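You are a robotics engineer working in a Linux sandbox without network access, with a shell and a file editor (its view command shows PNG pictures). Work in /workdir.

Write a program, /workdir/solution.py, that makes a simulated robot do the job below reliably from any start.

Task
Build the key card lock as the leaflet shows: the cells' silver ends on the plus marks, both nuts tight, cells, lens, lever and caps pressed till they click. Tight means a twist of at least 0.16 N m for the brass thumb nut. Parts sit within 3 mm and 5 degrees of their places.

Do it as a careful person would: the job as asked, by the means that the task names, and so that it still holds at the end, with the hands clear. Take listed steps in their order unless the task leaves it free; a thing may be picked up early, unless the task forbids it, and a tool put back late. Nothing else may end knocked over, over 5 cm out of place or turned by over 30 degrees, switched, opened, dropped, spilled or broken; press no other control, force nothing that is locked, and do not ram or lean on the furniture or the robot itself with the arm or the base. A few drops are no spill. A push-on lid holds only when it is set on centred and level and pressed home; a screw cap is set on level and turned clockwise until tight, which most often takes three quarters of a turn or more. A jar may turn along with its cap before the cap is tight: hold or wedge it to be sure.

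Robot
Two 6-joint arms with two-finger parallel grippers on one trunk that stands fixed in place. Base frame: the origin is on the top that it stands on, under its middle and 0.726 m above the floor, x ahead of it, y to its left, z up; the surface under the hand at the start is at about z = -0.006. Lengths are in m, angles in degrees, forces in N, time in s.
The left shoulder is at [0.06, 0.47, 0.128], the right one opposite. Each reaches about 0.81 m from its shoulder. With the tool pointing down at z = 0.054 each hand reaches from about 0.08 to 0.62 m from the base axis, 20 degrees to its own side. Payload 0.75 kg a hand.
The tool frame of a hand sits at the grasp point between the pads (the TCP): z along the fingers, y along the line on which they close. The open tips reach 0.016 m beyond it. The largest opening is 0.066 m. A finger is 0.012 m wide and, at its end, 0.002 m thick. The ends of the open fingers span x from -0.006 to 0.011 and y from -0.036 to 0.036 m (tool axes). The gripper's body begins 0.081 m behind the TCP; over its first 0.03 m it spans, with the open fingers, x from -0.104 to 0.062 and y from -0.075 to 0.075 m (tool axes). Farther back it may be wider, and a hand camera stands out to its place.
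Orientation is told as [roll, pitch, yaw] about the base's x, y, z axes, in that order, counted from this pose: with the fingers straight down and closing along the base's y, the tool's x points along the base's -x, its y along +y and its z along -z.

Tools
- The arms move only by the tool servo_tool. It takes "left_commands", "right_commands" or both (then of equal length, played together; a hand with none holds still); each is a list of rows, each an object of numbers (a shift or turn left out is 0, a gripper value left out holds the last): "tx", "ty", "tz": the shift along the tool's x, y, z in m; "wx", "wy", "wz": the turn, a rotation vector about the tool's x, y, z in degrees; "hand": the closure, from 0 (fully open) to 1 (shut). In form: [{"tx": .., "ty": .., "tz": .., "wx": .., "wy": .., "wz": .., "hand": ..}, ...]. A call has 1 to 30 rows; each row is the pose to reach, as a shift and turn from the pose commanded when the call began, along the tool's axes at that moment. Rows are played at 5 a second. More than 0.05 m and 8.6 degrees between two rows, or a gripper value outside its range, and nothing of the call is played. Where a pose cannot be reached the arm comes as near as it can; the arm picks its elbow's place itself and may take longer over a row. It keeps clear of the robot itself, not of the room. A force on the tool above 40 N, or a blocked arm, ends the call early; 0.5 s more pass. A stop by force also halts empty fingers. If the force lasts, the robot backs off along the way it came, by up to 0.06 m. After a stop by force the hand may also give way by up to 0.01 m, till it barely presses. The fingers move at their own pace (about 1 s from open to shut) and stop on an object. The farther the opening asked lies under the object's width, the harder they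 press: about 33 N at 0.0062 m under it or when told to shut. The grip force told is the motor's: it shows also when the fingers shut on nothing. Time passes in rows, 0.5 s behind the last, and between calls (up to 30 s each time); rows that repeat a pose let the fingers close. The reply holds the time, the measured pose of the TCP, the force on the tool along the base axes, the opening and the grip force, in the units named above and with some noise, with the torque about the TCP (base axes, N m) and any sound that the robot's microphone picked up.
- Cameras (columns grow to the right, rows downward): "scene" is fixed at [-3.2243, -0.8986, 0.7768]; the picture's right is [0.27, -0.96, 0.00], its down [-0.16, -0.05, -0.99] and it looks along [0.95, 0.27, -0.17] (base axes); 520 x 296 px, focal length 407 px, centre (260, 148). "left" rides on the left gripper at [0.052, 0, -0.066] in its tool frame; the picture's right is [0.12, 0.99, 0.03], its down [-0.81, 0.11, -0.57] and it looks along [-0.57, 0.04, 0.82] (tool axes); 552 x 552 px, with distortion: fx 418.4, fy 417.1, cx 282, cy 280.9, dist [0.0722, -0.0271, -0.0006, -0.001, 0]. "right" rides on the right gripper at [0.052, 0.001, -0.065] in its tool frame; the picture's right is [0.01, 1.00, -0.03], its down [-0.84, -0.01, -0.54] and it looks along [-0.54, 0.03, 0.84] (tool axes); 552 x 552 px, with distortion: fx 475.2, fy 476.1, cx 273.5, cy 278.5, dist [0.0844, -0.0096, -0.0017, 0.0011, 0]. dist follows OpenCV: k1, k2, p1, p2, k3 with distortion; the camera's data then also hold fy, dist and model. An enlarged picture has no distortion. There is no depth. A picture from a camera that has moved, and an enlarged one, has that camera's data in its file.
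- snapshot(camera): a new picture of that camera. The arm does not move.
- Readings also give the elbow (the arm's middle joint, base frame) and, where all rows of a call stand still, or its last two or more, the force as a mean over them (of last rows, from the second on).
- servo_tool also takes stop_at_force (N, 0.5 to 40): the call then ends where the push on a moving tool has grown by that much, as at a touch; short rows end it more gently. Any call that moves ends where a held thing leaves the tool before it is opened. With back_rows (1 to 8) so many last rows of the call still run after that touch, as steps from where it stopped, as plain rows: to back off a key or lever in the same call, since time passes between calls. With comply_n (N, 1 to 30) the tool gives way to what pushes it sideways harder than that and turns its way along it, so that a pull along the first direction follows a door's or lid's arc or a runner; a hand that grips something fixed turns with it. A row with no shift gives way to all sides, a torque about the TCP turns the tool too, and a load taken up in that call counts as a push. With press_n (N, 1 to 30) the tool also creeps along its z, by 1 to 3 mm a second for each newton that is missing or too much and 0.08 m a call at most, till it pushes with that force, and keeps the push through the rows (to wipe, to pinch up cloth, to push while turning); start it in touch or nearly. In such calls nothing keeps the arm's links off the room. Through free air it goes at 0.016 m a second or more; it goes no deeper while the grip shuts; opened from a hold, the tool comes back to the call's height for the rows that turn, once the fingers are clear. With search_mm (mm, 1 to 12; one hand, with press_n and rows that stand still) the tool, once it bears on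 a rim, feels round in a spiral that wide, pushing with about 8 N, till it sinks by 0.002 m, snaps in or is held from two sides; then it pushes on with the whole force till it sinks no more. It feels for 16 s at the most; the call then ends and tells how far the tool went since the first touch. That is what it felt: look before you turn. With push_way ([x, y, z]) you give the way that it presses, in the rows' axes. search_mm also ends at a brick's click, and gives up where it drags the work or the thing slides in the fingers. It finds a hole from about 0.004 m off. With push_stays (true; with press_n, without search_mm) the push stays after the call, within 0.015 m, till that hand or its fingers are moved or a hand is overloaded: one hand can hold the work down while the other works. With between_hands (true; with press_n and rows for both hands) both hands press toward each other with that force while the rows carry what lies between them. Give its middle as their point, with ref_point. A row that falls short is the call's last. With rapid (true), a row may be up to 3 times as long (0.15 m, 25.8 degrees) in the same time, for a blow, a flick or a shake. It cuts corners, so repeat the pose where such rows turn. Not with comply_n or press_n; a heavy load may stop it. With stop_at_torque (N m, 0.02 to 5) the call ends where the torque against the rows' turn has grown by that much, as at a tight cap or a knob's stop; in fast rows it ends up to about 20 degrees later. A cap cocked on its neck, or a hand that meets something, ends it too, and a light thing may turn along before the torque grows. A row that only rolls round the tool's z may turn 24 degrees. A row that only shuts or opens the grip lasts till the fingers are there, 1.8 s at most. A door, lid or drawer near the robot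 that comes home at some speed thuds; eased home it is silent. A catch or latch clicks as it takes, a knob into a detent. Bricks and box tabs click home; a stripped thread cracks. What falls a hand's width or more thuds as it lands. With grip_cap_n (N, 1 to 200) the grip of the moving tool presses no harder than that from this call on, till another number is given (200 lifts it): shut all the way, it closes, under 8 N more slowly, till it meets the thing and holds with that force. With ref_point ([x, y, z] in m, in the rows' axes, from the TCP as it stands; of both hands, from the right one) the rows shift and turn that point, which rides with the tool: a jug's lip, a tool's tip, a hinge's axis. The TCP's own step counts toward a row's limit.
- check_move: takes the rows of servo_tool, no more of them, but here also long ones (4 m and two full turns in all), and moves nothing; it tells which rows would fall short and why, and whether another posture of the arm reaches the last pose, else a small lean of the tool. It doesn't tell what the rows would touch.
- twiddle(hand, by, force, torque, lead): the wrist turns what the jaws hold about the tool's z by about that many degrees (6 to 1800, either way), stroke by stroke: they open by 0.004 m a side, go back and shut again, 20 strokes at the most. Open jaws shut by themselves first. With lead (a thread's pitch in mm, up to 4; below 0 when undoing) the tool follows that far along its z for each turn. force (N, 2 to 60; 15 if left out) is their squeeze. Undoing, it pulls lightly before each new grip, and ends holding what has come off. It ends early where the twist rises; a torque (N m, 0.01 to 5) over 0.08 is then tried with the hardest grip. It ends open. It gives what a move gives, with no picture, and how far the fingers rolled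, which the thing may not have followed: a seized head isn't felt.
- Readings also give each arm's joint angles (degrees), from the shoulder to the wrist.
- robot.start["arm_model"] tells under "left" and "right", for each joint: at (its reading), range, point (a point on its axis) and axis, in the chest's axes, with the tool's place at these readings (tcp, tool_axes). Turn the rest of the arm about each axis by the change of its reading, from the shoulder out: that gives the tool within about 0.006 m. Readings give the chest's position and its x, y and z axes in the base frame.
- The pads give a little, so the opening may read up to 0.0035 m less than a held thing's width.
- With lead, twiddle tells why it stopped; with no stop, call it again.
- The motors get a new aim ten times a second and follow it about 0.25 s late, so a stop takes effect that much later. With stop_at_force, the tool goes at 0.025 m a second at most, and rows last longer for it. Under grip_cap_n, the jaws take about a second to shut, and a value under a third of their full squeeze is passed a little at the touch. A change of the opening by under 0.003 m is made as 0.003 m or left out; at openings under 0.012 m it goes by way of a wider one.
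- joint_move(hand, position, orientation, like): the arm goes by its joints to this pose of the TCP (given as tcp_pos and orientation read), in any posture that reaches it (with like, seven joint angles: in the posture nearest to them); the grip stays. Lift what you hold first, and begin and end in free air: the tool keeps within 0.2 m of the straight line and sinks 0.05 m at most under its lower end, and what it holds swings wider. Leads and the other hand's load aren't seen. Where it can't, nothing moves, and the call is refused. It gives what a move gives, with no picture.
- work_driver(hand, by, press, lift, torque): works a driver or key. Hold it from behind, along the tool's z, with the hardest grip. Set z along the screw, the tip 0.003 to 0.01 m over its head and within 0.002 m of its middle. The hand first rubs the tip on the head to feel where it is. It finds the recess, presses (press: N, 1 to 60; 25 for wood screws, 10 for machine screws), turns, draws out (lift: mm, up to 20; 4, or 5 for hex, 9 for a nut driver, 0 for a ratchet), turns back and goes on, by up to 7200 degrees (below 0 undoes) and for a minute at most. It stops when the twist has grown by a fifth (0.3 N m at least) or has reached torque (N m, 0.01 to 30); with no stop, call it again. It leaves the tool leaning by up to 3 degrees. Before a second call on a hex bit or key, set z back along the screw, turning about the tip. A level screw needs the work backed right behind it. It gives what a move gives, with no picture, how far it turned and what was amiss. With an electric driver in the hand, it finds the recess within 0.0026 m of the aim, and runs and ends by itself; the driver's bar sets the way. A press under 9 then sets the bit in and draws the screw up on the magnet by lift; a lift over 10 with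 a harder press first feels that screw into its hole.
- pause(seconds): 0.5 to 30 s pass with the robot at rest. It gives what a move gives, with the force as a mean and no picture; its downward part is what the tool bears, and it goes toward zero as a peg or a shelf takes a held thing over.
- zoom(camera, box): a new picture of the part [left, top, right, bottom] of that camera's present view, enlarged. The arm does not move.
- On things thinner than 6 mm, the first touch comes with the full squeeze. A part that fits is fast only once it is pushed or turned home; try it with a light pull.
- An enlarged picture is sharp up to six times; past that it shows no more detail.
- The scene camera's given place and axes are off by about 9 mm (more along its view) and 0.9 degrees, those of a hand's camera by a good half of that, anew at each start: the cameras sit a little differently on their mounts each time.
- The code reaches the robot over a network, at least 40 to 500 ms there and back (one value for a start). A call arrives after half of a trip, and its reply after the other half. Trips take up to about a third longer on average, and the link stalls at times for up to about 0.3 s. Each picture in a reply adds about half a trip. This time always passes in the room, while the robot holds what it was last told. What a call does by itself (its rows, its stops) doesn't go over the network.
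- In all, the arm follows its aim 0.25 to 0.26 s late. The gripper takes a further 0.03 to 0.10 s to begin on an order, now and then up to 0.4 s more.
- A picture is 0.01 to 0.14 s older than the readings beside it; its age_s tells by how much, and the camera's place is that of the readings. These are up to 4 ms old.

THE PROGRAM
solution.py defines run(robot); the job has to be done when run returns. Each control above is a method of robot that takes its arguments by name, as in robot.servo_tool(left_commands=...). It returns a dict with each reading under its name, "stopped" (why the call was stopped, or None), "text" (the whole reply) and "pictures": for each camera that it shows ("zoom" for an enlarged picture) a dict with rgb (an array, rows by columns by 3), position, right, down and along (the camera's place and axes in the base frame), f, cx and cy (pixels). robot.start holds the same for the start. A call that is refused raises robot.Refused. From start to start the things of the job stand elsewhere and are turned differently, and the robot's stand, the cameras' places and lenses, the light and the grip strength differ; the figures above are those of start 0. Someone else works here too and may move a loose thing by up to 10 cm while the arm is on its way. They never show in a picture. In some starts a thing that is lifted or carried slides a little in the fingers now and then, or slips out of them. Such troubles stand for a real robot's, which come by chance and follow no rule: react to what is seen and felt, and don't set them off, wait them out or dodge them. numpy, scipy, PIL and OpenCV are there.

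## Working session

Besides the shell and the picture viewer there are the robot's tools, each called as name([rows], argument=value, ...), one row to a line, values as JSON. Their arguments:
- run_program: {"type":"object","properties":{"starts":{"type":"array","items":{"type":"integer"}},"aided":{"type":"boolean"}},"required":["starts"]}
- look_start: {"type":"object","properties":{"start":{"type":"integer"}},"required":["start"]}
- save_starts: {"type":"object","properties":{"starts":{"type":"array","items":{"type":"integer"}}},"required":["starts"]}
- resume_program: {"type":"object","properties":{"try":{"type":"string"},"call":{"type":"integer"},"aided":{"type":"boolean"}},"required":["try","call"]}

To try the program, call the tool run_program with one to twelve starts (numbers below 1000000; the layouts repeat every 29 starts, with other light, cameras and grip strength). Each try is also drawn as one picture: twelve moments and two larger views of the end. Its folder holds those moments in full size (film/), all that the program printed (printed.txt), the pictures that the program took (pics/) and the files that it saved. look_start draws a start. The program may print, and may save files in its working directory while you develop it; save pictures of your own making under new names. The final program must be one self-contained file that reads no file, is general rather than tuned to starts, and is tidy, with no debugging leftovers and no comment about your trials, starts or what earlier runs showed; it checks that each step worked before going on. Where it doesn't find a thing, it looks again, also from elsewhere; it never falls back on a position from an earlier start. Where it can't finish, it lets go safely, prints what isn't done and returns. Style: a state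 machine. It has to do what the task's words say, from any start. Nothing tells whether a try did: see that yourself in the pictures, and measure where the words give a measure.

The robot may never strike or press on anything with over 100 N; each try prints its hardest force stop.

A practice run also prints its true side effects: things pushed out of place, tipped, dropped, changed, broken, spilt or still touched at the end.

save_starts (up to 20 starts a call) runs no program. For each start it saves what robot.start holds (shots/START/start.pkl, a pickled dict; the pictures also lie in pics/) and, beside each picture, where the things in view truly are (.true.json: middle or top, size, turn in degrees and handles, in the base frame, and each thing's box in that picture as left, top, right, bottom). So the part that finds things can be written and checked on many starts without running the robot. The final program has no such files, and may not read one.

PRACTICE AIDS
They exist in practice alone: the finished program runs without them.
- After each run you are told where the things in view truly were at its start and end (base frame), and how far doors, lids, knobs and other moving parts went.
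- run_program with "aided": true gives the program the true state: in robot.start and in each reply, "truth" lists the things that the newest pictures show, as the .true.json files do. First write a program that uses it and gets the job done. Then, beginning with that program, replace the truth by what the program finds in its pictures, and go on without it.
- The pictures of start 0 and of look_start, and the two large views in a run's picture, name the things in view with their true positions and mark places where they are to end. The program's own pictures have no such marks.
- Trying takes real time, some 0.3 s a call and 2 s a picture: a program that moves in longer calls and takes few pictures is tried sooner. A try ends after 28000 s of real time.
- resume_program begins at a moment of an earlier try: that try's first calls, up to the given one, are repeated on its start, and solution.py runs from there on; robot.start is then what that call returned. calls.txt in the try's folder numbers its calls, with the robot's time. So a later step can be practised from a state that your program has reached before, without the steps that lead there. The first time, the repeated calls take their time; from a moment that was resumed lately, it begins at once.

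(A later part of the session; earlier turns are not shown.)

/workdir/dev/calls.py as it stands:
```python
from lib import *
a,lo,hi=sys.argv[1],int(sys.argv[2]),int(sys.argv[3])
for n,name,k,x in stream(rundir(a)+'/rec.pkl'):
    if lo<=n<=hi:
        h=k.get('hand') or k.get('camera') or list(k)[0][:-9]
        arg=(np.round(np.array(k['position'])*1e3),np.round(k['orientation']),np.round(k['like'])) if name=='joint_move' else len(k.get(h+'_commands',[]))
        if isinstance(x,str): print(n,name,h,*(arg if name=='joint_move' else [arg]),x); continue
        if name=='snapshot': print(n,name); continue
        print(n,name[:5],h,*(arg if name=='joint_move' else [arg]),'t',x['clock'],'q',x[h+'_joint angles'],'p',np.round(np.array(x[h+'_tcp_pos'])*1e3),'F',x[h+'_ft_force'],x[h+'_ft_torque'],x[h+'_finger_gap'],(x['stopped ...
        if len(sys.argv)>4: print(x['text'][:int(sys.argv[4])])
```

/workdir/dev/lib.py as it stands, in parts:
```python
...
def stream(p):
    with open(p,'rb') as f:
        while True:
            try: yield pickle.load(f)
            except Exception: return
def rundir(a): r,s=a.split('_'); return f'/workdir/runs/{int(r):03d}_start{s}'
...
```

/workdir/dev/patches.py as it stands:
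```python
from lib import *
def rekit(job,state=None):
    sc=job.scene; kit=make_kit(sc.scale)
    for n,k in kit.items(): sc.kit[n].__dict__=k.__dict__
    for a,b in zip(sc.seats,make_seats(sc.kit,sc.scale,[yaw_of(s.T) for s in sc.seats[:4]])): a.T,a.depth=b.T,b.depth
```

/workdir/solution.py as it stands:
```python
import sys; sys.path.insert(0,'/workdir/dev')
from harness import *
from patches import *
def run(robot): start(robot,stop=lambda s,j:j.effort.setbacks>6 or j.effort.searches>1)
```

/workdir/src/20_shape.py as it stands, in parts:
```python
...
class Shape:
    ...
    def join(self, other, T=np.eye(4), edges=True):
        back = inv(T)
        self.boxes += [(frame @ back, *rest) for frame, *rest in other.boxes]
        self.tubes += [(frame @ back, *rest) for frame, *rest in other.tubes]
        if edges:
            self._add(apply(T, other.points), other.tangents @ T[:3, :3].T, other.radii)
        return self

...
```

```bash
cd /workdir/runs; sed -n 1030,1156p 023_start103/log.txt | grep -v "off \|route"; ls 023_start103; cat 023_start103/printed.txt | tail -20
```

```text
  push 8.22 [-1.38 -1.47 -4.74] [-0.52 0.4 -0.12] [0.2 2.6 11.8] 25.10
  push 12.96 [-1.67 -1.7 -4.76] [-0.64 0.35 0.1 ] [-1. -0.3 13.9] 25.10
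  push 19.28 [-1.9 -1.7 -6.13] [-0.44 0.45 0.1 ] [0.6 2.3 16.8] 25.10
  push 19.28 [-3.12 -2.31 -6.99] [-0.75 0.63 -0.04] [1.6 3.8 9. ] 25.10
  push 27.71 [-2.68 -2.37 -7.75] [-0.66 0.61 0.02] [2.1 5.2 17.6] 25.10
CHECK lever @680 t=1223
  # 683
  located 0.71 0.00 [-0.1 0.58 0.51] [0.15 -0.32 -0. ]
  measured 0.24 [-2.66 0.28 1.14 -1.25 -0.66 3.07]
  # 685
  located 0.70 0.00 [-1.04 0.67 0.44] [0.15 -0.32 0. ]
  measured 0.44 [2.09 -1.54 -0.06 4.91 2.49 -1.03]
  sits lever 0.44 [2.22 -2.93 -3.25] [4.91 2.49 -1.03] False
REGRIP lever @685 t=1231
  # 688
  located 0.70 0.00 [0.09 0.61 0.3 ] [0.15 -0.32 -0. ]
  glided [-0.46 -0.71 0.23]
   trim [0.46 0.71 0.11]
   trim [-0.15 0.34 0.2 ]
  landed [0.15 -0.35 0.2 ]
  # 693
  held 0.45 25.40 [-4.52 -0.08 -2.04 0.16 7.44 1.04]
PUSH lever @693 t=1245
  push 2.00 [-2.45 -2.1 2.72] [3.26 -11.63 -2.46] [-1.9 -1.1 1.6] 25.40
  push 2.00 [-0.2 0.19 1.18] [-0.04 -0.04 0.22] [-2.3 -2.6 3.5] 25.40
  push 2.00 [-0.41 0.58 0.97] [0.12 0.06 0.09] [1.2 0.9 11.2] 25.40
  push 4.67 [-0.37 0.98 0.88] [0.29 0.16 -0.06] [-0.8 -0.2 13.5] 25.10
  push 8.22 [-0.58 0.57 -0.06] [0.18 0.02 -0.1 ] [1.1 1.6 17.9] 25.40
  push 12.96 [-1.16 -0.15 -1.08] [0.23 0.15 -0.03] [-0.6 0.3 14.8] 25.10
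  push 12.96 [-1.55 -0.4 -1.06] [0.1 0.15 -0.06] [1.2 3.1 14.2] 25.10
  push 19.28 [-1.59 -0.27 -1.36] [0.1 0.04 0.24] [0.4 3.1 16.2] 25.10
  push 27.71 [-2.2 -0.59 -4.27] [-0. 0.28 -0.09] [3.7 6.6 17.9] 25.40
  push 2.00 [-1.67 -0.24 -3.12] [-0.06 0.25 -0.05] [-1.2 -0.6 -0.3] 25.10
  push 4.67 [-1.96 -0.17 -3.4 ] [-0.11 0.28 0.34] [-1.3 0. 2.6] 25.10
  push 8.22 [-2.03 -0.46 -3.85] [-0.19 0.4 -0.16] [0.1 3.3 8. ] 25.10
  push 12.96 [-2.04 -0.44 -4.11] [-0.14 0.39 0.14] [1.6 3.8 9.4] 25.10
  push 19.28 [-2.17 -0.46 -4.46] [-0.11 0.38 0.02] [2.8 6.4 16.2] 25.10
  push 27.71 [-2.34 -0.64 -5.01] [-0.17 0.29 0.23] [2.2 8.2 17.9] 25.10
CHECK lever @710 t=1286
  # 713
  located 0.73 0.00 [0.05 0.45 0.36] [0.15 -0.32 -0. ]
  measured 0.41 [0.02 -0.56 0.54 4.47 -1.84 0.82]
  # 715
  located 0.63 0.00 [-1.88 0.67 0.09] [0.15 -0.32 -0. ]
  measured 0.46 [-0.19 0.33 1.46 4.2 -1.14 2.34]
  sits lever 0.46 [0.78 -2.25 -0.44] [4.47 -1.84 0.82] False
CHOOSE lever @715 t=1294
  plan lever right cost 0 (0,0) gaps 40,33 from [ 270. -118.] to seat lean 5
INSPECT lever @715 t=1294
  # 717
  seen lever 0.70 [0.74 -0.56 -2.04 0.27 -0.23 1.58]
PICK lever @717 t=1298
  # 719
  close 0.50 [0.74 0.94 0.87 0.92 -0.21 0.12]
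  glided [-0.92 0.26 0.13]
  landed [-0.92 0.26 0.13]
  gripped 25.10 25.83 [0.57 0.58 -0.98 0.24 -0.01 -0.2 ] [-0.6 0.3 3.7]
  # 723
  held 0.52 25.10 [-0.48 -0.13 -0.85 0.15 3.21 -0.5 ]
CARRY lever @723 t=1307
  # 725
  held 0.56 25.10 [-0.46 -0.15 -0.19 0.05 2.62 -0.54]
  located 0.65 0.69 [0.76 0.44 -0.19] [1.43 -0.25 0.02]
LINE_UP lever @725 t=1308
  # 727
  held 0.55 25.10 [-0.59 -0.14 0.17 0.11 2.58 -0.56]
  located 0.61 0.00 [-0.17 0.71 0.36] [1.43 -0.25 0.02]
   trim [-0.82 0.74 -0.22]
   trim [-0.58 0.63 -0.2 ]
   trim [-0.54 0.57 -0.11]
   trim [0.06 0.31 0.01]
PUSH lever @731 t=1320
  push 2.00 [0.19 -0.23 24.18] [-0.45 0.66 -0.01] [-0.6 -1.6 -1. ] 25.10
  push 2.00 [-0.23 -1.11 16.3 ] [-0.27 0.13 -0.06] [1.5 2. -1.4] 25.10
  push 2.00 [-0.51 -2.72 8.83] [-0.29 -0.07 -0.14] [0.8 0.8 0.8] 25.10
  push 2.00 [0.32 -1.47 2.24] [-0.33 -0.05 -0.18] [-0.2 -0.6 0.3] 25.10
  push 2.00 [0.27 -0.87 -1.92] [-0.13 -0.11 0.22] [0.1 0.7 4.6] 25.10
  push 2.00 [-0.38 -1.62 -1.82] [-0.36 0.02 0.01] [-0.9 -1.8 -0.7] 25.10
  push 4.67 [-0.58 -1.04 -1.89] [-0.16 0.16 0.07] [0.8 -0.4 5.7] 25.10
  push 8.22 [-1.17 -1.29 -2.54] [-0.23 0.18 0.01] [-0.3 -0.7 13.3] 25.10
  push 12.96 [-1.56 -1.52 -2.87] [-0.27 0.2 -0.03] [1.6 2.1 17. ] 25.10
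  push 19.28 [-2.49 -2.09 -3.37] [-0.34 0.39 0.2 ] [-0.7 1.4 16.4] 25.10
  push 27.71 [-2.86 -2.6 -6.06] [-0.48 0.46 -0.16] [1.2 4.5 18.1] 25.40
  push 2.00 [-2.01 -1.23 -3.02] [-0.44 0.45 0.06] [-3. -4. -3.7] 25.40
  push 4.67 [-1.95 -1.64 -5.4 ] [-0.41 0.39 -0.01] [-0.3 -0.4 2. ] 25.10
  push 2.00 [-1.73 -1.27 -2.22] [-0.61 0.53 0.13] [-1.9 -0.3 -2.8] 25.10
  push 4.67 [-1.81 -1.34 -4.95] [-0.35 0.38 0.09] [-1.8 -0.7 -0.3] 25.10
  push 2.00 [-1.83 -1.33 -2.57] [-0.59 0.52 0.33] [-3.1 -3. -3.4] 25.10
  push 4.67 [-1.9 -1.24 -5.08] [-0.39 0.39 -0.16] [-1.3 0.2 2.5] 25.10
  push 2.00 [-1.97 -2.06 -4.51] [-0.63 0.42 0.08] [-0.9 0.9 -2.9] 25.10
  push 4.67 [-2.01 -1.58 -5.05] [-0.44 0.4 0.05] [-0.5 0.1 0.1] 25.10
  push 8.22 [-2.69 -2.49 -5.23] [-0.65 0.64 0.08] [-1.4 0.3 5.1] 25.10
  push 12.96 [-2.49 -2.31 -5.73] [-0.55 0.6 0.11] [-1. 0.7 11.7] 25.10
  push 19.28 [-2.65 -2. -6.14] [-0.58 0.38 0.06] [-0.2 2.6 16.6] 25.10
  push 27.71 [-3.65 -2.94 -7.47] [-0.58 0.86 -0.07] [-0.3 4.5 16. ] 25.40
  push 27.71 [-4.19 -3.3 -8.68] [-0.8 0.87 0.06] [2.8 6.8 14.5] 25.40
  push 27.71 [-4.26 -3.38 -9.04] [-0.9 0.8 0.07] [0.5 5. 15.8] 25.40
CHECK lever @758 t=1381
  # 761
  located 0.79 0.00 [-0.01 0.4 0.37] [1.43 -0.25 0.01]
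  measured 0.15 [-1.3 0.73 0.4 0.75 -1.92 2.54]
  # 763
  located 0.64 0.00 [0.05 0.46 0.63] [1.43 -0.25 0.01]
  measured 0.27 [0.88 -1.37 -0.39 4.43 -1.2 -2.02]
  sits lever 0.27 [-0.65 -2.99 -2.91] [4.43 -1.2 -2.02] False
CHOOSE lever @763 t=1388
  plan lever none
calls.txt
film
film.png
log.txt
pics
printed.txt
rec.pkl
solution.py
st
tracks.pkl
inspect: the hub needs another grip
sim 1478 real 1849 cpu 138
```

```bash
cd /workdir/runs; sed -n 950,1032p 023_start103/log.txt | grep -v "off \|route\|trim"; cd ../dev; python show.py 23_103 683 685 713 715 761 763 z=0.8
```

```text
  gripped 11.60 11.89 [0.72 -0.23 -1.77 0.13 0.16 0.01] [1.2 0.6 3.8]
  # 615
  held 0.80 11.60 [0.8 -0.11 -1.51 0.01 0.17 -0.1 ]
SET_DOWN lever @615 t=1105
  # 618
  held 0.83 11.60 [0.88 -0.21 -1.31 0.04 -0.38 0.05]
  down [1.88 -0.06 0.03 -0.03 0.54 0.04] [0.2 -2.7 10.7]
CHOOSE lever @623 t=1118
  plan lever right cost 45 (11,11) gaps 40,40 from [  87. -220.] to [ 111. -100.] lean 37
INSPECT lever @623 t=1118
  # 626
  seen lever 0.55 [0.17 -0.54 -0.23 -0. -0.13 -0.1 ]
PICK lever @626 t=1122
  # 628
  close 0.66 [0.12 -0.21 0.32 0.06 0.21 -0.02]
  glided [-0.45 0.17 0.81]
  landed [-0.45 0.17 0.81]
  gripped 25.10 25.83 [0.5 0.31 0.37 0.27 -0.23 0.02] [-0.2 1.3 2.2]
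  # 632
  held 0.72 25.10 [0.33 0.05 0.38 0.69 -0.32 0.05]
SET_DOWN lever @632 t=1131
  # 638
  held 0.72 25.10 [0.62 0.23 0.01 1.29 3.4 1.1 ]
  down [2.01 -1.86 0.13 0.34 0.4 -0.3 ] [-0.6 -0.3 0.5]
CHOOSE lever @643 t=1150
  plan lever right cost 0 (0,0) gaps 40,33 from [ 110. -100.] to seat lean 0
INSPECT lever @643 t=1150
  # 647
  seen lever 0.62 [-4.1 -0.68 -2.28 0.85 -0.01 3.21]
PICK lever @647 t=1155
  # 649
  close 0.56 [0.49 0.47 0.99 -0.16 -0.06 -0.42]
  glided [-0.92 -0.57 0.09]
  landed [-0.92 -0.57 0.09]
  gripped 25.10 25.83 [-0.51 -0.53 -0.58 0.12 -0.11 -0.17] [-1.4 0.1 5.8]
  # 653
  held 0.55 25.10 [-1.6 -0.19 0.68 -0.17 1.46 -0.05]
CARRY lever @653 t=1164
  # 655
  held 0.58 25.10 [-1.79 0.07 1.43 0.2 3.83 -1.05]
  located 0.68 0.87 [-0.01 -0.27 0.16] [0.15 -0.13 -0. ]
LINE_UP lever @655 t=1167
  # 657
  held 0.59 25.10 [-1.82 0.06 1.4 0.29 3.71 -1.16]
  located 0.60 0.59 [0.25 -0.09 0.5 ] [0.14 -0.32 -0. ]
PUSH lever @660 t=1176
  push 2.00 [0.45 -0.47 24.38] [-0.29 0.29 0.41] [0. -1.9 -1.1] 25.10
  push 2.00 [-0.26 -1.56 16.75] [-0.31 0.25 -0.02] [-0.1 -0.5 0.2] 25.10
  push 2.00 [0.05 -1.32 8.2 ] [-0.28 0.18 -0.2 ] [0.2 0.8 -0.4] 25.10
  push 2.00 [0.2 -1.47 -0.18] [-0.2 0.1 -0.05] [0.4 0.3 0. ] 25.10
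  push 2.00 [0.43 -0.88 -1.13] [-0.14 0.04 0. ] [0.3 -0.8 3.4] 25.10
  push 4.67 [-0.4 -0.93 -1.24] [-0.15 0.12 -0.04] [-0.4 0.4 8.7] 25.10
  push 8.22 [-0.37 -0.81 -1.47] [-0.12 0.12 -0.09] [1.4 1.7 15. ] 25.10
  push 12.96 [-1.28 -1.48 -2.05] [-0.27 0.1 -0.02] [0.5 0.9 15.1] 25.10
  push 19.28 [-1.93 -1.69 -3.01] [-0.22 0.2 0.1 ] [-0.7 1.2 17.5] 25.10
  push 27.71 [-1.93 -2.33 -5.82] [-0.43 0.32 -0.04] [3.6 8.2 15.8] 25.10
  push 2.00 [-0.5 -1.12 -3.15] [-0.34 0.18 -0.01] [-1.4 -1.5 -2.5] 25.10
  push 4.67 [-1.2 -1.66 -4.56] [-0.5 0.47 0.08] [-0.9 0.1 7.1] 25.10
  push 4.67 [-1.32 -1.63 -4.57] [-0.54 0.43 0.03] [1.2 1.9 6. ] 25.10
  push 8.22 [-1.38 -1.47 -4.74] [-0.52 0.4 -0.12] [0.2 2.6 11.8] 25.10
  push 12.96 [-1.67 -1.7 -4.76] [-0.64 0.35 0.1 ] [-1. -0.3 13.9] 25.10
  push 19.28 [-1.9 -1.7 -6.13] [-0.44 0.45 0.1 ] [0.6 2.3 16.8] 25.10
```

View /workdir/view/a.png

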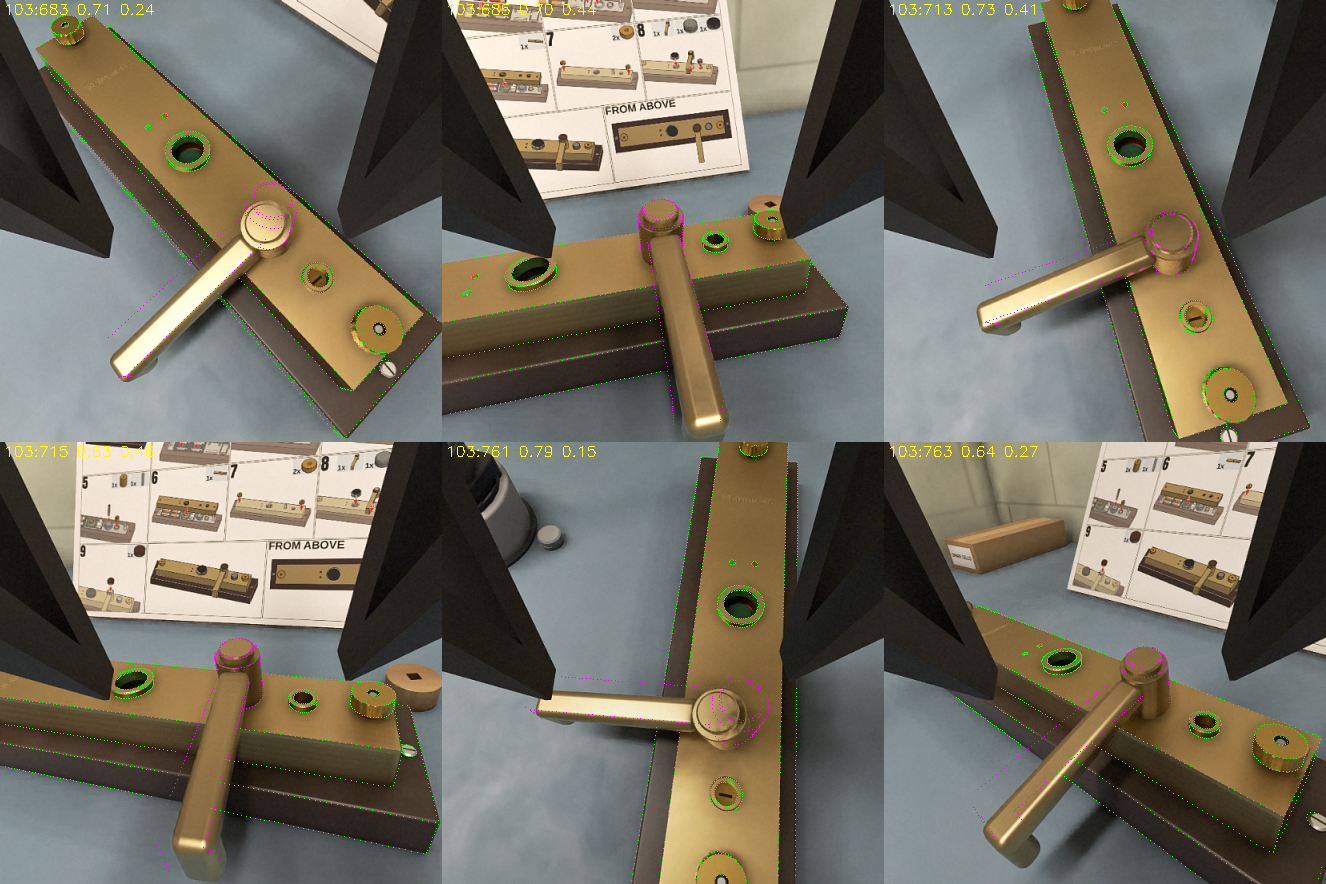

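```bash
cd /workdir/runs; cat > ../dev/clicks.py <<'E'
import sys,glob,re
for d in sorted(sum((glob.glob(f'/workdir/runs/{int(a):03d}_*/log.txt') for a in sys.argv[1:]),[])):
    out=[];cur=None
    for l in open(d):
        if l[0] not in ' S' or l.startswith('SE'):
            if cur and cur[1]: out.append(f"{cur[0]}:{cur[1][-1][0]:.0f}/{max(f for _,f in cur[1]):.0f}")
            cur=None
        m=re.match(r'PUSH (cell|lever cap|lever|lens|keyhole)',l)
        if m: cur=[{'cell':'c','lever':'L','lever cap':'lc','lens':'le','keyhole':'k'}[m[1]],[]]
        m=re.match(r'  push ([\d.]+) \[.*\] \[.*\] \[(.*)\]',l)
        if m and cur: cur[1].append((float(m[1]),float(m[2].split()[2])))
    print(d.split('/')[3],' '.join(out))
E
python ../dev/clicks.py 16 17 18 19 20 21 23; cd ../dev; for s in 100 101 102 103; do python - <<E
from lib import *
print($s,max(max(x['left_gripper_force'],0) for n,name,k,x in stream(rundir('23_$s')+'/rec.pkl') if not isinstance(x,str) and 'left_gripper_force' in x))
E
done
```

```text
016_start0 
016_start15 
016_start23 
016_start28 
016_start34 
016_start35 
017_start0 
018_start0 
019_start0 
021_start100 c:5/6 c:2/8 c:2/8 c:2/8
021_start101 c:2/8 c:2/6 c:13/11
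021_start102 c:5/9 c:5/5
021_start103 c:2/4 c:2/7 c:5/9 c:2/8
023_start100 c:2/10 c:5/7 c:2/9 c:2/7
023_start101 c:2/7 c:2/8 c:8/12 c:2/6 L:19/14 k:19/19 le:19/19 lc:13/16
023_start102 c:2/8 c:2/12 c:8/14 c:5/6 L:19/16 k:19/19 le:28/27 le:28/25 le:28/28 le:28/20 lc:13/16
023_start103 c:2/12 c:2/9 c:8/12 c:2/6 L:28/18 L:28/18 L:28/18
023_start104 c:2/6 c:2/4 c:2/9 c:5/7
023_start105 c:5/10 c:28/28 c:2/8 c:5/10
100 33.8
101 33.7
102 31.6
103 26.8
```

```bash
cd /workdir/runs; grep -A22 "^PUSH lever @" 023_start101/log.txt | grep -v "off \|route\|trim"| head -30;  grep -A22 "^PUSH lever @" 023_start102/log.txt | grep -v "off \|route\|trim"| head -30; for s in 100 101 102 104 105; do echo $s; cat 023_start$s/printed.txt | cut -c1-200; done
```

```text
PUSH lever @682 t=1266
  push 2.00 [0.48 0.06 26.46] [-0.58 0.19 -0.14] [0.6 -0.8 -0.4] 26.70
  push 2.00 [-0.49 -1.26 17.42] [-0.39 0.11 0.17] [1.7 2.4 -1.4] 26.70
  push 2.00 [-1.04 -1.35 8.44] [-0.25 0.1 0.08] [0.1 1.6 0. ] 26.70
  push 2.00 [-0.97 -0.87 -0.58] [-0.24 0.12 0.05] [0.5 0.1 2.8] 26.70
  push 2.00 [-1.71 1.08 -0.67] [0.15 0.14 0.06] [-0.3 1.1 5. ] 26.70
  push 4.67 [-1.76 0.75 -1.16] [0.07 0.08 0.24] [0.6 2.5 14.1] 26.70
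  push 8.22 [-2.17 0.53 -1.23] [0.03 0.21 0.17] [0.9 4.3 13. ] 26.70
  push 12.96 [-2.35 0.37 -1.46] [0.04 0.2 0.12] [1.1 4.3 12.8] 26.70
  SOUND heard: snap
  push 19.28 [-2.04 0.89 -2.42] [0.23 0.22 0.28] [3.6 8. 13.8] 26.70
CHECK lever @693 t=1290
  # 696
  located 0.70 0.00 [-0.45 0.08 1.08] [1.1 -1.59 -0.01]
  measured 0.50 [-0.75 1.02 -1.47 0.52 0.1 0.24]
  # 698
  located 0.63 0.00 [0.45 1.24 0.74] [1.1 -1.59 -0. ]
  measured 0.62 [-0.15 1.83 -0.49 0.63 0.27 0.54]
  sits lever 0.62 [0.01 0.21 -0.03] [0.52 0.1 0.24] True
PUSH lever @646 t=1027
  push 2.00 [0.07 -0.31 26.4 ] [-0.44 0.18 0.42] [-0.5 -3. -1.7] 27.80
  push 2.00 [-0.19 -1.49 18.27] [-0.53 0.12 -0.02] [1.5 1.9 -0.5] 27.80
  push 2.00 [0.18 -1.88 8.18] [-0.67 0.04 0.02] [-1. 0.1 -0.7] 27.80
  push 2.00 [0.52 -1.36 0.61] [-0.6 -0.02 0.07] [-0.5 -0.2 3.5] 27.80
  push 2.00 [0.8 -0.29 0.32] [0.01 0.24 -0.14] [2. 0.8 9.9] 27.80
  push 4.67 [0.11 0.24 0.2 ] [0.25 0.06 -0.05] [1.9 2.3 12.6] 27.80
  push 8.22 [-1.67 0.04 -0.09] [0.08 0.12 -0.03] [0.2 1. 12.1] 27.80
  push 12.96 [-1.66 -0.11 -0.32] [0.09 0.18 0.04] [0.6 1.8 14.3] 27.80
  SOUND heard: snap
  push 19.28 [-1.93 0.4 -2.3 ] [0.1 0.22 -0.03] [2.4 6.3 16.2] 27.80
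CHECK lever @657 t=1047
  # 660
  located 0.69 0.00 [-0.91 0.9 0.6 ] [1.36 -0.3 -0.02]
  measured 0.52 [-0.29 0.49 -0.83 0.02 -0.51 1.14]
  # 662
  located 0.65 0.00 [-1.21 1.26 0.68] [1.36 -0.3 -0.01]
  measured 0.57 [-0.17 2.43 -0.5 2.34 0.64 1.16]
  sits lever 0.57 [0.59 0.5 -1.2 ] [0.02 -0.51 1.14] True
100
pick: the cell has moved
inspect: the cell is not where it was
carry: the left arm stopped: stopped (left hand): the held thing left the tool; the commanded pose is now the measured one
sim 978 real 1208 cpu 139
101
pick: the cell has moved
inspect: the cell is not where it was
The lock is built.
sim 1468 real 1766 cpu 162
102
inspect: the nut is not where it was
The lock is built.
sim 1366 real 1909 cpu 128
104
inspect: the cell is not where it was
inspect: it found no way there; nothing moved
inspect: it found no way there; nothing moved
inspect: it found no way there; nothing moved
inspect: it found no way there; nothing moved
inspect: it found no way there; nothing moved
inspect: it found no way there; nothing moved
inspect: it found no way there; nothing moved
sim 335 real 525 cpu 98
105
carry: the left arm stopped: stopped (left hand): the held thing left the tool; the commanded pose is now the measured one
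inspect: it found no way there; nothing moved
inspect: it found no way there; nothing moved
inspect: it found no way there; nothing moved
inspect: it found no way there; nothing moved
inspect: it found no way there; nothing moved
inspect: it found no way there; nothing moved
inspect: it found no way there; nothing moved
sim 496 real 729 cpu 162
```

```bash
cd /workdir/runs; awk '/^CHOOSE lens/{p=1} /^CHOOSE lever cap/{p=0} p' 023_start102/log.txt | grep -v "off \|route\|trim\|  #"| cut -c1-110 | head -120; grep -B12 -A25 "push 27" 023_start105/log.txt | grep -v "off \|route\|trim\|  #"| cut -c1-110
```

```text
CHOOSE lens @762 t=1226
  plan lens right cost 2 (1,2) gaps 57,50 from [283.  39.] to seat lean 1
INSPECT lens @762 t=1226
  seen lens 0.70 [0.03 -1.38 -0.16 0.16 -0.14 0. ]
PICK lens @765 t=1232
  close 0.66 [0.07 0.16 0.11 0.13 -0.06 -0.02]
  glided [-0.47 -0.76 -1.55]
  landed [-0.47 -0.76 -1.55]
  gripped 41.60 42.95 [0.82 -0.22 -3.92 0.29 0.24 0.11] [0.1 0.6 2.3]
  held 0.64 41.60 [1.33 0.04 -3.68 0.34 0.01 0.11]
CARRY lens @771 t=1239
  held 0.66 41.60 [1.33 0.05 -3.63 0.39 0.05 0.11]
  located 0.65 0.72 [-0.3 0.9 -0.29] [-0.32 1.14 0.79]
LINE_UP lens @773 t=1244
  held 0.66 41.60 [1.37 0.02 -3.76 0.26 0.13 0.11]
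  located 0.59 0.86 [-0.33 0.77 -0.09] [-0.36 1.2 0.82]
PUSH lens @777 t=1250
  push 2.00 [-0.1 0.19 6.04] [0.3 -0.19 -0.19] [0.2 1.3 0.9] 41.60
  push 2.00 [-0.29 -0.37 1.54] [-0. 0. 0.05] [0.5 0.5 5.1] 41.60
  push 2.00 [-0.28 -0.12 1.52] [0.07 -0.01 0.09] [-1.7 -3.7 5. ] 41.60
  push 4.67 [-0.23 -0.09 1.36] [0.2 0.19 -0.01] [-1. -1.7 8.4] 41.60
  push 8.22 [-0.37 -0.13 1.37] [0.28 -0.02 0.08] [2.1 4.8 17. ] 41.60
  push 12.96 [-0.29 -0.44 1.28] [0.27 0.12 -0.31] [1.6 4.7 16.9] 41.60
  push 19.28 [-0.25 -0.32 1.28] [0.32 0.14 -0.06] [0.4 1.4 22.8] 41.60
  push 27.71 [-0.39 -0.55 1.26] [0.33 0.13 -0.16] [5.7 11.2 27.9] 41.60
CHECK lens @787 t=1270
  located 0.63 0.87 [-0.03 1.84 0.41] [-0.38 0.25 0.84]
  measured 0.64 [-0.5 -0.54 1.04 -0.35 0.4 -0. ]
  located 0.62 0.72 [-0.46 1.19 0.56] [-0.47 0.13 0.68]
  measured 0.64 [-0.57 0.18 1.19 -0.08 0.17 0. ]
  sits lens 0.64 [-0.21 -0.26 1.53] [-0.08 0.17 0. ] False
REGRIP lens @792 t=1278
  located 0.68 0.87 [-0.07 1.78 0.24] [-0.41 0.33 0.65]
  glided [0.17 -0.68 -0.8 ]
  landed [0.16 0.28 -0.63]
  held 0.62 41.60 [-0.59 -0.08 -0.59 -0.05 -0.11 -0.06]
PUSH lens @801 t=1293
  push 2.00 [0.18 -0.18 0.98] [0.24 0.29 -0. ] [0.6 1.7 2.3] 41.60
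  push 2.00 [0.17 -0.08 1.01] [0.02 0.02 0.13] [-2.5 -5.9 4.3] 41.60
  push 4.67 [0.22 -0.11 0.78] [0.28 0.03 -0.21] [-1. -0.8 10. ] 41.60
  push 8.22 [-0.48 -0.69 0.84] [-0.04 0.14 0.07] [1.7 5.5 16.8] 41.60
  push 12.96 [-0.19 -0.31 0.85] [0.25 0.14 -0.01] [0. 0.4 17.1] 41.60
  push 19.28 [-0.36 -0.74 0.3 ] [-0.02 -0.06 0.05] [1.3 1.5 19.4] 41.60
  SOUND heard: snap
  push 27.71 [-0.15 -0.38 -0.89] [0.12 -0.13 0.04] [1.5 4.8 19.8] 41.60
CHECK lens @810 t=1313
  located 0.72 0.80 [-0.17 2.09 0.37] [-0.31 0.06 0.78]
  measured 0.65 [-0.5 -0.58 -0.19 -0.41 0.53 0. ]
  located 0.68 0.86 [-0.21 1.08 -0.03] [-0.42 -0.02 0.76]
  measured 0.57 [-0.89 -0.15 0.07 -0.18 0.21 -0. ]
  sits lens 0.65 [-0.28 -0.3 0.48] [-0.18 0.21 -0. ] True
CHOOSE lens @815 t=1321
  plan lever cap right cost 0 (0,0) gaps 43,36 from [ 393. -280.] to seat lean 0
INSPECT lever cap @815 t=1321
  seen lever cap 0.50 [0.45 0.41 -1.78 0.05 -0.39 -0. ]
PICK lever cap @818 t=1324
  close 0.59 [-0.61 -0.22 0.65 -0.01 -0.02 0.01]
  glided [-0.7 -0.64 0.12]
  landed [-0.7 -0.64 0.12]
  gripped 27.50 28.63 [-0.52 -0.7 -0.49 0.2 0.01 0.09] [0.3 0.2 2. ]
  held 0.74 27.50 [-0.25 -0.01 -0.28 0.25 0.16 0.09]
CARRY lever cap @824 t=1331
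  held 0.61 27.50 [-0.24 0.03 -0.34 0.25 0.49 0.09]
  located 0.64 0.64 [-0.91 1.02 0.47] [0.02 0.04 0.02]
LINE_UP lever cap @826 t=1335
  held 0.53 27.50 [-0.19 0.01 -0.41 0.24 0.23 0.09]
  located 0.56 0.46 [-0.8 0.62 0.23] [-0.29 -0.06 -0.05]
PUSH lever cap @830 t=1340
  push 2.00 [0.06 -0.1 3.42] [-1. 0.38 0.02] [-0.8 -2.3 -0.5] 27.50
  push 2.00 [0.08 0.24 1.06] [0.26 -0.28 -0.04] [2.1 4.6 2.2] 27.50
  push 2.00 [-0.01 0.18 0.93] [0.25 -0.23 0.01] [-0.9 -0.1 5. ] 27.50
  push 4.67 [-0.16 0.17 0.77] [0.28 0.07 -0.33] [-0.5 0.7 6.9] 27.50
  push 8.22 [-0.19 0.09 0.65] [0.25 0.07 0.28] [-1.1 1.2 11.5] 27.50
  SOUND heard: snap
  push 12.96 [0.21 0.58 -0.37] [0.38 0.01 -0.24] [0.8 3.7 16.2] 27.50
CHECK lever cap @838 t=1356
  located 0.66 0.54 [-0.58 1.41 0.51] [-0.44 -0.66 -0.09]
  measured 0.59 [-0.16 0.06 -0.01 -0.46 0.4 0. ]
  located 0.52 0.54 [-0.85 1.8 0.68] [-0.37 -0.33 -0.09]
  measured 0.63 [0.38 0.38 -0.3 -0.22 0.34 -0. ]
  sits lever cap 0.63 [0.17 0.06 0.07] [-0.22 0.34 -0. ] True
PUSH cell @153 t=256
  push 2.00 [0.47 -0.78 4.87] [-0.51 0.33 0.29] [-2.1 -5.2 0.3] 12.10
  push 2.00 [0.79 -0.72 3.16] [0.07 0.02 0.08] [1.8 5.9 3.8] 12.10
  push 2.00 [0.69 -0.71 2.95] [0.31 -0.19 0.11] [-2.5 -6.1 5.4] 12.10
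  push 4.67 [0.7 -0.62 2.29] [-0.23 0.01 -0.18] [-0.6 -3.6 7.1] 12.10
  push 8.22 [0.56 -0.71 -1.73] [-0.25 0.01 -0.04] [-1.2 -3.4 9.3] 12.10
  push 2.00 [0.65 -0.86 -1.98] [-0.23 0.01 -0.09] [1.3 3.5 4.7] 12.10
  push 4.67 [0.52 -0.79 -1.84] [-0.14 -0.01 -0.05] [2.8 6.6 13.2] 12.10
  push 8.22 [0.54 -0.82 -1.97] [-0.12 -0.02 -0.05] [-0.2 -2.5 6.7] 12.10
  push 12.96 [0.6 -0.88 -2.08] [-0.33 0.18 -0.12] [-0.2 -2.5 11.4] 12.10
  push 19.28 [0.61 -0.77 -1.99] [-0.04 0.15 -0.04] [-0.7 -4.9 17. ] 12.10
  push 27.71 [0.47 -0.96 -1.96] [-0.02 0.07 -0.08] [3.8 12.3 27.5] 12.10
CHECK cell @166 t=286
  located 0.63 0.64 [-0.44 0.22 1.11] [-0.01 0.02 0.08]
  measured 0.61 [-1.38 -0.91 6.99 -2.04 -0. 179.13]
  located 0.55 0.59 [0.74 -0.1 -0.91] [0.03 -0.03 -0.07]
  measured 0.51 [1.27 -0.17 0.5 0.57 0. 179.47]
  sits cell 0.61 [-5.6 0.07 0.42] [-2.04 -0. 179.13] False
CHOOSE cell @171 t=295
  plan cell left cost 3 (0,2) gaps 27,20 from [266.  65.] to seat lean 2
INSPECT cell @171 t=295
  seen cell 0.70 [-3.52 0.62 -0.63 -0. -0.01 0.38]
PICK cell @173 t=297
  close 0.71 [-0.68 -0.62 -1.43 -0.01 0.15 0.22]
```

```bash
cd /workdir/dev; tail -48 ../runs/023_start104/log.txt | cut -c1-130 | head -24; python calls.py 23_104 185 215 | cut -c1-170; tail -30 ../runs/023_start105/log.txt | cut -c1-130|head -12
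```

```text
  # 227
  located 0.67 0.67 [-0.49 0.06 -0.48] [0. -0. -0.]
  measured 0.71 [0.14 -0.09 -0.25 0.37 -0.24 0.58]
  sits hub 0.74 [0.04 -0.01 -0.31] [0.37 -0.24 0.58] False
CHOOSE hub @227 t=330
  plan motor left cost 28 (20,8) gaps 33,26 from [190. 453.] to seat lean 30
INSPECT motor @227 t=330
   route 0 7
   off 0.46 2.64
   route 0 4.00
SETBACK it found no way there; nothing moved
RECOVER motor @229 t=335
CHOOSE motor @229 t=335
  plan motor left cost 41 (33,8) gaps 33,26 from [190. 453.] to seat lean 30
INSPECT motor @229 t=335
   route 0 4.00
SETBACK it found no way there; nothing moved
RECOVER motor @230 t=335
CHOOSE motor @230 t=335
  plan motor left cost 48 (37,11) gaps 28,26 from [190. 453.] to seat lean 30
INSPECT motor @230 t=335
   route 0 4.00
SETBACK it found no way there; nothing moved
RECOVER motor @231 t=335
185 snapshot
186 joint left [290.   4.  93.] [  0.  -2. -85.] [ 64.  34.   0.  66.   1.  78. -21.] t 271.4 q [63.3, 34.1, 0.0, 66.9, 0.4, 77.7, -21.4] p [290.   8.  86.] F [-2.2, 4.2,
187 snapshot
188 servo left 4 t 273.3 q [62.6, 32.1, 0.0, 74.9, -0.4, 73.8, -21.9] p [289.  32.  63.] F [2.9, -5.2, -1.0] [0.08, 0.05, 0.01] 0.0122  
189 snapshot
190 servo left 7 t 275.8 q [62.6, 32.1, 0.0, 74.9, -0.1, 73.8, -21.9] p [288.  31.  63.] F [0.6, -0.3, -1.3] [-0.05, 0.01, -0.02] 0.0122  
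191 servo left 4 t 277.4 q [62.6, 32.9, 0.0, 74.9, -0.1, 73.7, -21.9] p [287.  32.  56.] F [-1.2, 0.6, 0.6] [0.1, 0.04, 0.03] 0.0122  
192 servo left 4 t 278.9 q [62.7, 32.9, 0.0, 75.7, -0.4, 72.4, -21.9] p [287.  31.  52.] F [-0.4, -1.1, 6.7] [0.08, 0.09, 0.06] 0.0122  
193 servo left 4 t 280.4 q [62.7, 32.9, 0.0, 75.8, -0.4, 72.2, -22.0] p [287.  31.  52.] F [-1.1, 0.9, 6.5] [0.16, 0.08, -0.02] 0.0122  
194 servo left 10 t 283.1 q [62.8, 33.0, 0.0, 76.3, -0.4, 71.5, -22.1] p [287.  31.  48.] F [-0.9, -1.2, 3.2] [-0.17, 0.01, 0.03] 0.0122  snap
195 servo left 3 t 284.4 q [62.7, 33.0, 0.0, 76.3, -0.3, 71.5, -22.1] p [287.  31.  48.] F [1.9, -1.5, -0.3] [0.14, 0.04, 0.0] 0.0122  
196 servo left 3 t 285.8 q [62.7, 33.0, 0.0, 76.3, -0.4, 71.4, -22.2] p [288.  31.  48.] F [1.8, -2.4, -0.7] [0.04, 0.06, 0.01] 0.0202  
197 servo left 5 t 287.5 q [62.7, 30.6, 0.0, 72.4, -0.4, 77.4, -22.2] p [288.  31.  88.] F [-0.5, 0.5, -1.9] [-0.09, 0.02, 0.02] 0.0202  
198 joint left [260.  38. 129.] [  0.   9. -64.] [65. 32.  0. 63.  0. 94.  1.] t 288.7 q [64.9, 32.1, 0.0, 63.9, 0.0, 93.9, 0.4] p [261.  41. 122.] F [-1.5, 4.8, -1.0] [-
199 servo left 3 t 291.4 q [64.9, 32.2, 0.0, 63.8, 0.1, 94.3, 0.6] p [260.  42. 122.] F [-0.5, 2.8, -0.2] [-0.06, -0.04, -0.02] 0.0659  
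200 snapshot
201 joint left [220.  13. 116.] [ -2. -26.  -3.] [ 81.  21.   0.  86. -27.  66.  87.] t 294.0 q [80.5, 23.9, 0.0, 86.1, -26.7, 66.9, 86.6] p [220.  15.  95.] F [0.1, -4.2
202 snapshot
203 joint left [246. 440. 234.] [ 0. -1. -2.] [  9. -33.   0. 119.  -0.  93.   7.] t 297.0 q [9.7, -32.0, 0.0, 118.7, -0.6, 93.2, 7.8] p [249. 440. 231.] F [2.0, 0.3, 1.3
204 joint right [ 292. -337.   72.] [ -1.  -2. -92.] [ 31.  -7.   0. 130.  -2.  59. 123.] t 299.4 q [30.5, -7.5, 0.0, 130.0, -1.4, 59.3, 122.9] p [ 292. -338.   72.] F [-
205 snapshot
206 servo right 4 t 303.1 q [30.6, -3.4, 0.0, 133.1, -1.8, 52.0, 123.9] p [ 292. -339.   40.] F [0.0, 0.2, 2.4] [-0.02, 0.1, 0.0] 0.0382  
207 snapshot
208 servo right 6 t 305.2 q [31.1, -0.1, 0.0, 134.9, -2.1, 47.0, 124.0] p [ 290. -337.   17.] F [1.1, 0.2, 2.1] [-0.02, 0.1, 0.0] 0.0382  
209 servo right 3 t 306.9 q [31.1, 0.0, 0.0, 134.9, -2.2, 47.0, 123.7] p [ 290. -337.   17.] F [0.0, -0.9, 1.9] [0.0, 0.04, -0.02] 0.023  
210 servo right 6 t 308.8 q [31.2, -6.6, 0.0, 130.7, -2.1, 57.9, 123.2] p [ 291. -338.   65.] F [0.0, 0.3, -3.4] [0.06, -0.1, -0.02] 0.023  
211 snapshot
212 joint right [ 294. -336.  126.] [  1.  -2. -91.] [ 31. -13.   0. 124.  -2.  69. 123.] t 310.2 q [31.1, -11.7, 0.0, 125.1, -1.9, 68.5, 122.8] p [ 291. -338.  115.] F [
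213 joint right [348. -95.  90.] [-2. -2. 22.] [54. 25.  0. 81. -3. 73. 33.] t 312.2 q [53.7, 25.7, 0.0, 81.7, -3.2, 72.8, 33.4] p [347. -98.  84.] F [-2.3, -3.0, -0.4] [
214 snapshot
215 servo right 4 t 314.1 q [55.3, 23.4, 0.0, 90.5, -3.3, 66.3, 35.2] p [ 323. -108.   59.] F [2.5, 3.1, -1.2] [-0.11, 0.09, 0.0] 0.023  
CHOOSE cell @284 t=496
  plan cell right cost 98 (97,2) gaps 18,20 from [ 154. -382.] to seat lean 45
INSPECT cell @284 t=496
   route 0 4.00
SETBACK it found no way there; nothing moved
RECOVER cell @285 t=496
CHOOSE cell @285 t=496
  plan cell right cost 101 (88,13) gaps 18,20 from [ 154. -382.] to seat lean 25
INSPECT cell @285 t=496
   route 0 4.00
SETBACK it found no way there; nothing moved
RECOVER cell @286 t=496
```

```bash
cd /workdir/dev; cat t_probe.py t_probe2.py; cat ../runs/022_start23/solution.py | head -60
```

```text
from lib import *
import collections,re
out=pickle.load(open('/workdir/runs/022_start23/probe.pkl','rb'))
print(collections.Counter(re.sub(r'[-\d.]+','#',r['text'])[:150] for q,g,r in out).most_common(8))
job=jobat('21_100'); arm=job.arms[0]; arm.errors=arm.errors*0
D=[(q,g,"robot's body" in r['text']) for q,g,r in out if "robot's body" in r['text'] or 'short' not in r['text']]
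bad=np.array([d[2] for d in D]); print(len(D),bad.sum())
B=[arm.balls(q,g)[:-7] for q,g,_ in D]
def cl(p):
    s=Shape().tube(p[0],-15,p[1],at=shift(60,470),edges='').tube(p[2],0,p[3],at=shift(60,470),edges='').box(-150,60+p[4],470-p[5],470+p[5],-15,p[6],'')
    res=[]
    for b,(q,g,_) in zip(B,D):
        u=arm.upper_arm(q); res.append(((s.distance(b[:,:3])-b[:,3]).min(),(norm(b[-30:,None,:3]-u[:,:3],axis=2)-b[-30:,None,3]-u[:,3]).min()))
    return np.array(res)
def rep(p,off):
    c=cl(p); m=np.minimum(c[:,0],c[:,1]-off); print(np.round(p),off,'bad max',np.sort(m[bad])[-6:],'good min',np.percentile(m[~bad],[0,3,10,25]),'good kept',(m[~bad]>np.sort(m[bad])[-2]).mean())
if __name__=='__main__':
    for off in (-99,0,10,20): rep([112,55,80,110,50,50,10],off)
    c=cl([112,55,80,110,50,50,10])
    for i in np.argsort(-c[:,0]*bad)[:12]:
        q,g,_=D[i]; T=arm.chain(q)[0]; print((q/DEG).round(),g,c[i],round(norm(T[:2,3]-arm.shoulder[:2])),T[2,3].round())
from t_probe import *
from scipy.optimize import differential_evolution as de
BB=np.array(B); r=norm(BB[...,:2]-(60,470),axis=2); z=BB[...,2]; R=BB[...,3]; up=cl([112,55,80,110,50,50,10])[:,1]
def tube(a,h):
    o=np.stack([r-a,z-h]); return (norm(np.maximum(o,0),axis=0)+np.minimum(o.max(0),0)-R).min(1)
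def m(p): return np.min([tube(p[0],p[1]),tube(p[2],p[3]),up-p[4]],0)
def loss(p):
    x=m(p); return (np.log1p(np.exp(np.clip(np.where(bad,x,-x)/2,-30,8)))).sum()
res=de(loss,[(90,150),(0,110),(50,130),(70,220),(-50,30)],maxiter=40,popsize=10,seed=0); x=m(res.x)
print(res.x,res.fun,np.sort(x[bad])[-10:],np.sort(x[~bad])[:10])
for i in [*np.argsort(-x*bad)[:6],*np.argsort(x*~bad)[:6]]:
    q,g,_=D[i]; T=arm.chain(q)[0]; print(bad[i],(q/DEG).round(),g,x[i].round(),up[i].round(),round(norm(T[:2,3]-arm.shoulder[:2])),T[2,3].round())
import sys; sys.path.insert(0,'/workdir/dev')
from lib import *
def run(robot):
    job=Job(robot); arm=job.arms[0]; rng=np.random.default_rng(0); out=[]
    job.park(job.arms[1])
    for bearing in (0,-45,-90):
        d=rot(Z*bearing*DEG)@X
        for yaw0 in (-140,-70,0,70,140):
            job.travel(arm,tool_pose(arm.shoulder*(1,1,0)+270*d+110*Z,(bearing+yaw0)*DEG)); gap=rng.choice([30,66]); arm.fingers(gap)
            n=0
            while n<40:
                b=(bearing+rng.uniform(-25,25))*DEG; p=arm.shoulder*(1,1,0)+rng.uniform(105,185)*(rot(Z*b)@X)+Z*rng.choice([rng.uniform(3,25),rng.uniform(3,90)])
                T=tool_pose(p,b+(yaw0+rng.uniform(-35,35))*DEG,rng.uniform(-30,30)*DEG,rng.choice([0,0,15,-15])*DEG); q=arm.joints_for(T)
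                if q is None: continue
                n+=1; m=twist_of(inv(arm.chain(arm.aim)[0])@T)/spread(1e3,1e3,1,1)
                r=robot.check_move(left_commands=[dict(zip(("tx","ty","tz","wx","wy","wz"),m.tolist()))]); out.append((q,gap,{k:v for k,v in r.items() if k!='pictures'}))
    pickle.dump(out,open('probe.pkl','wb'))
```

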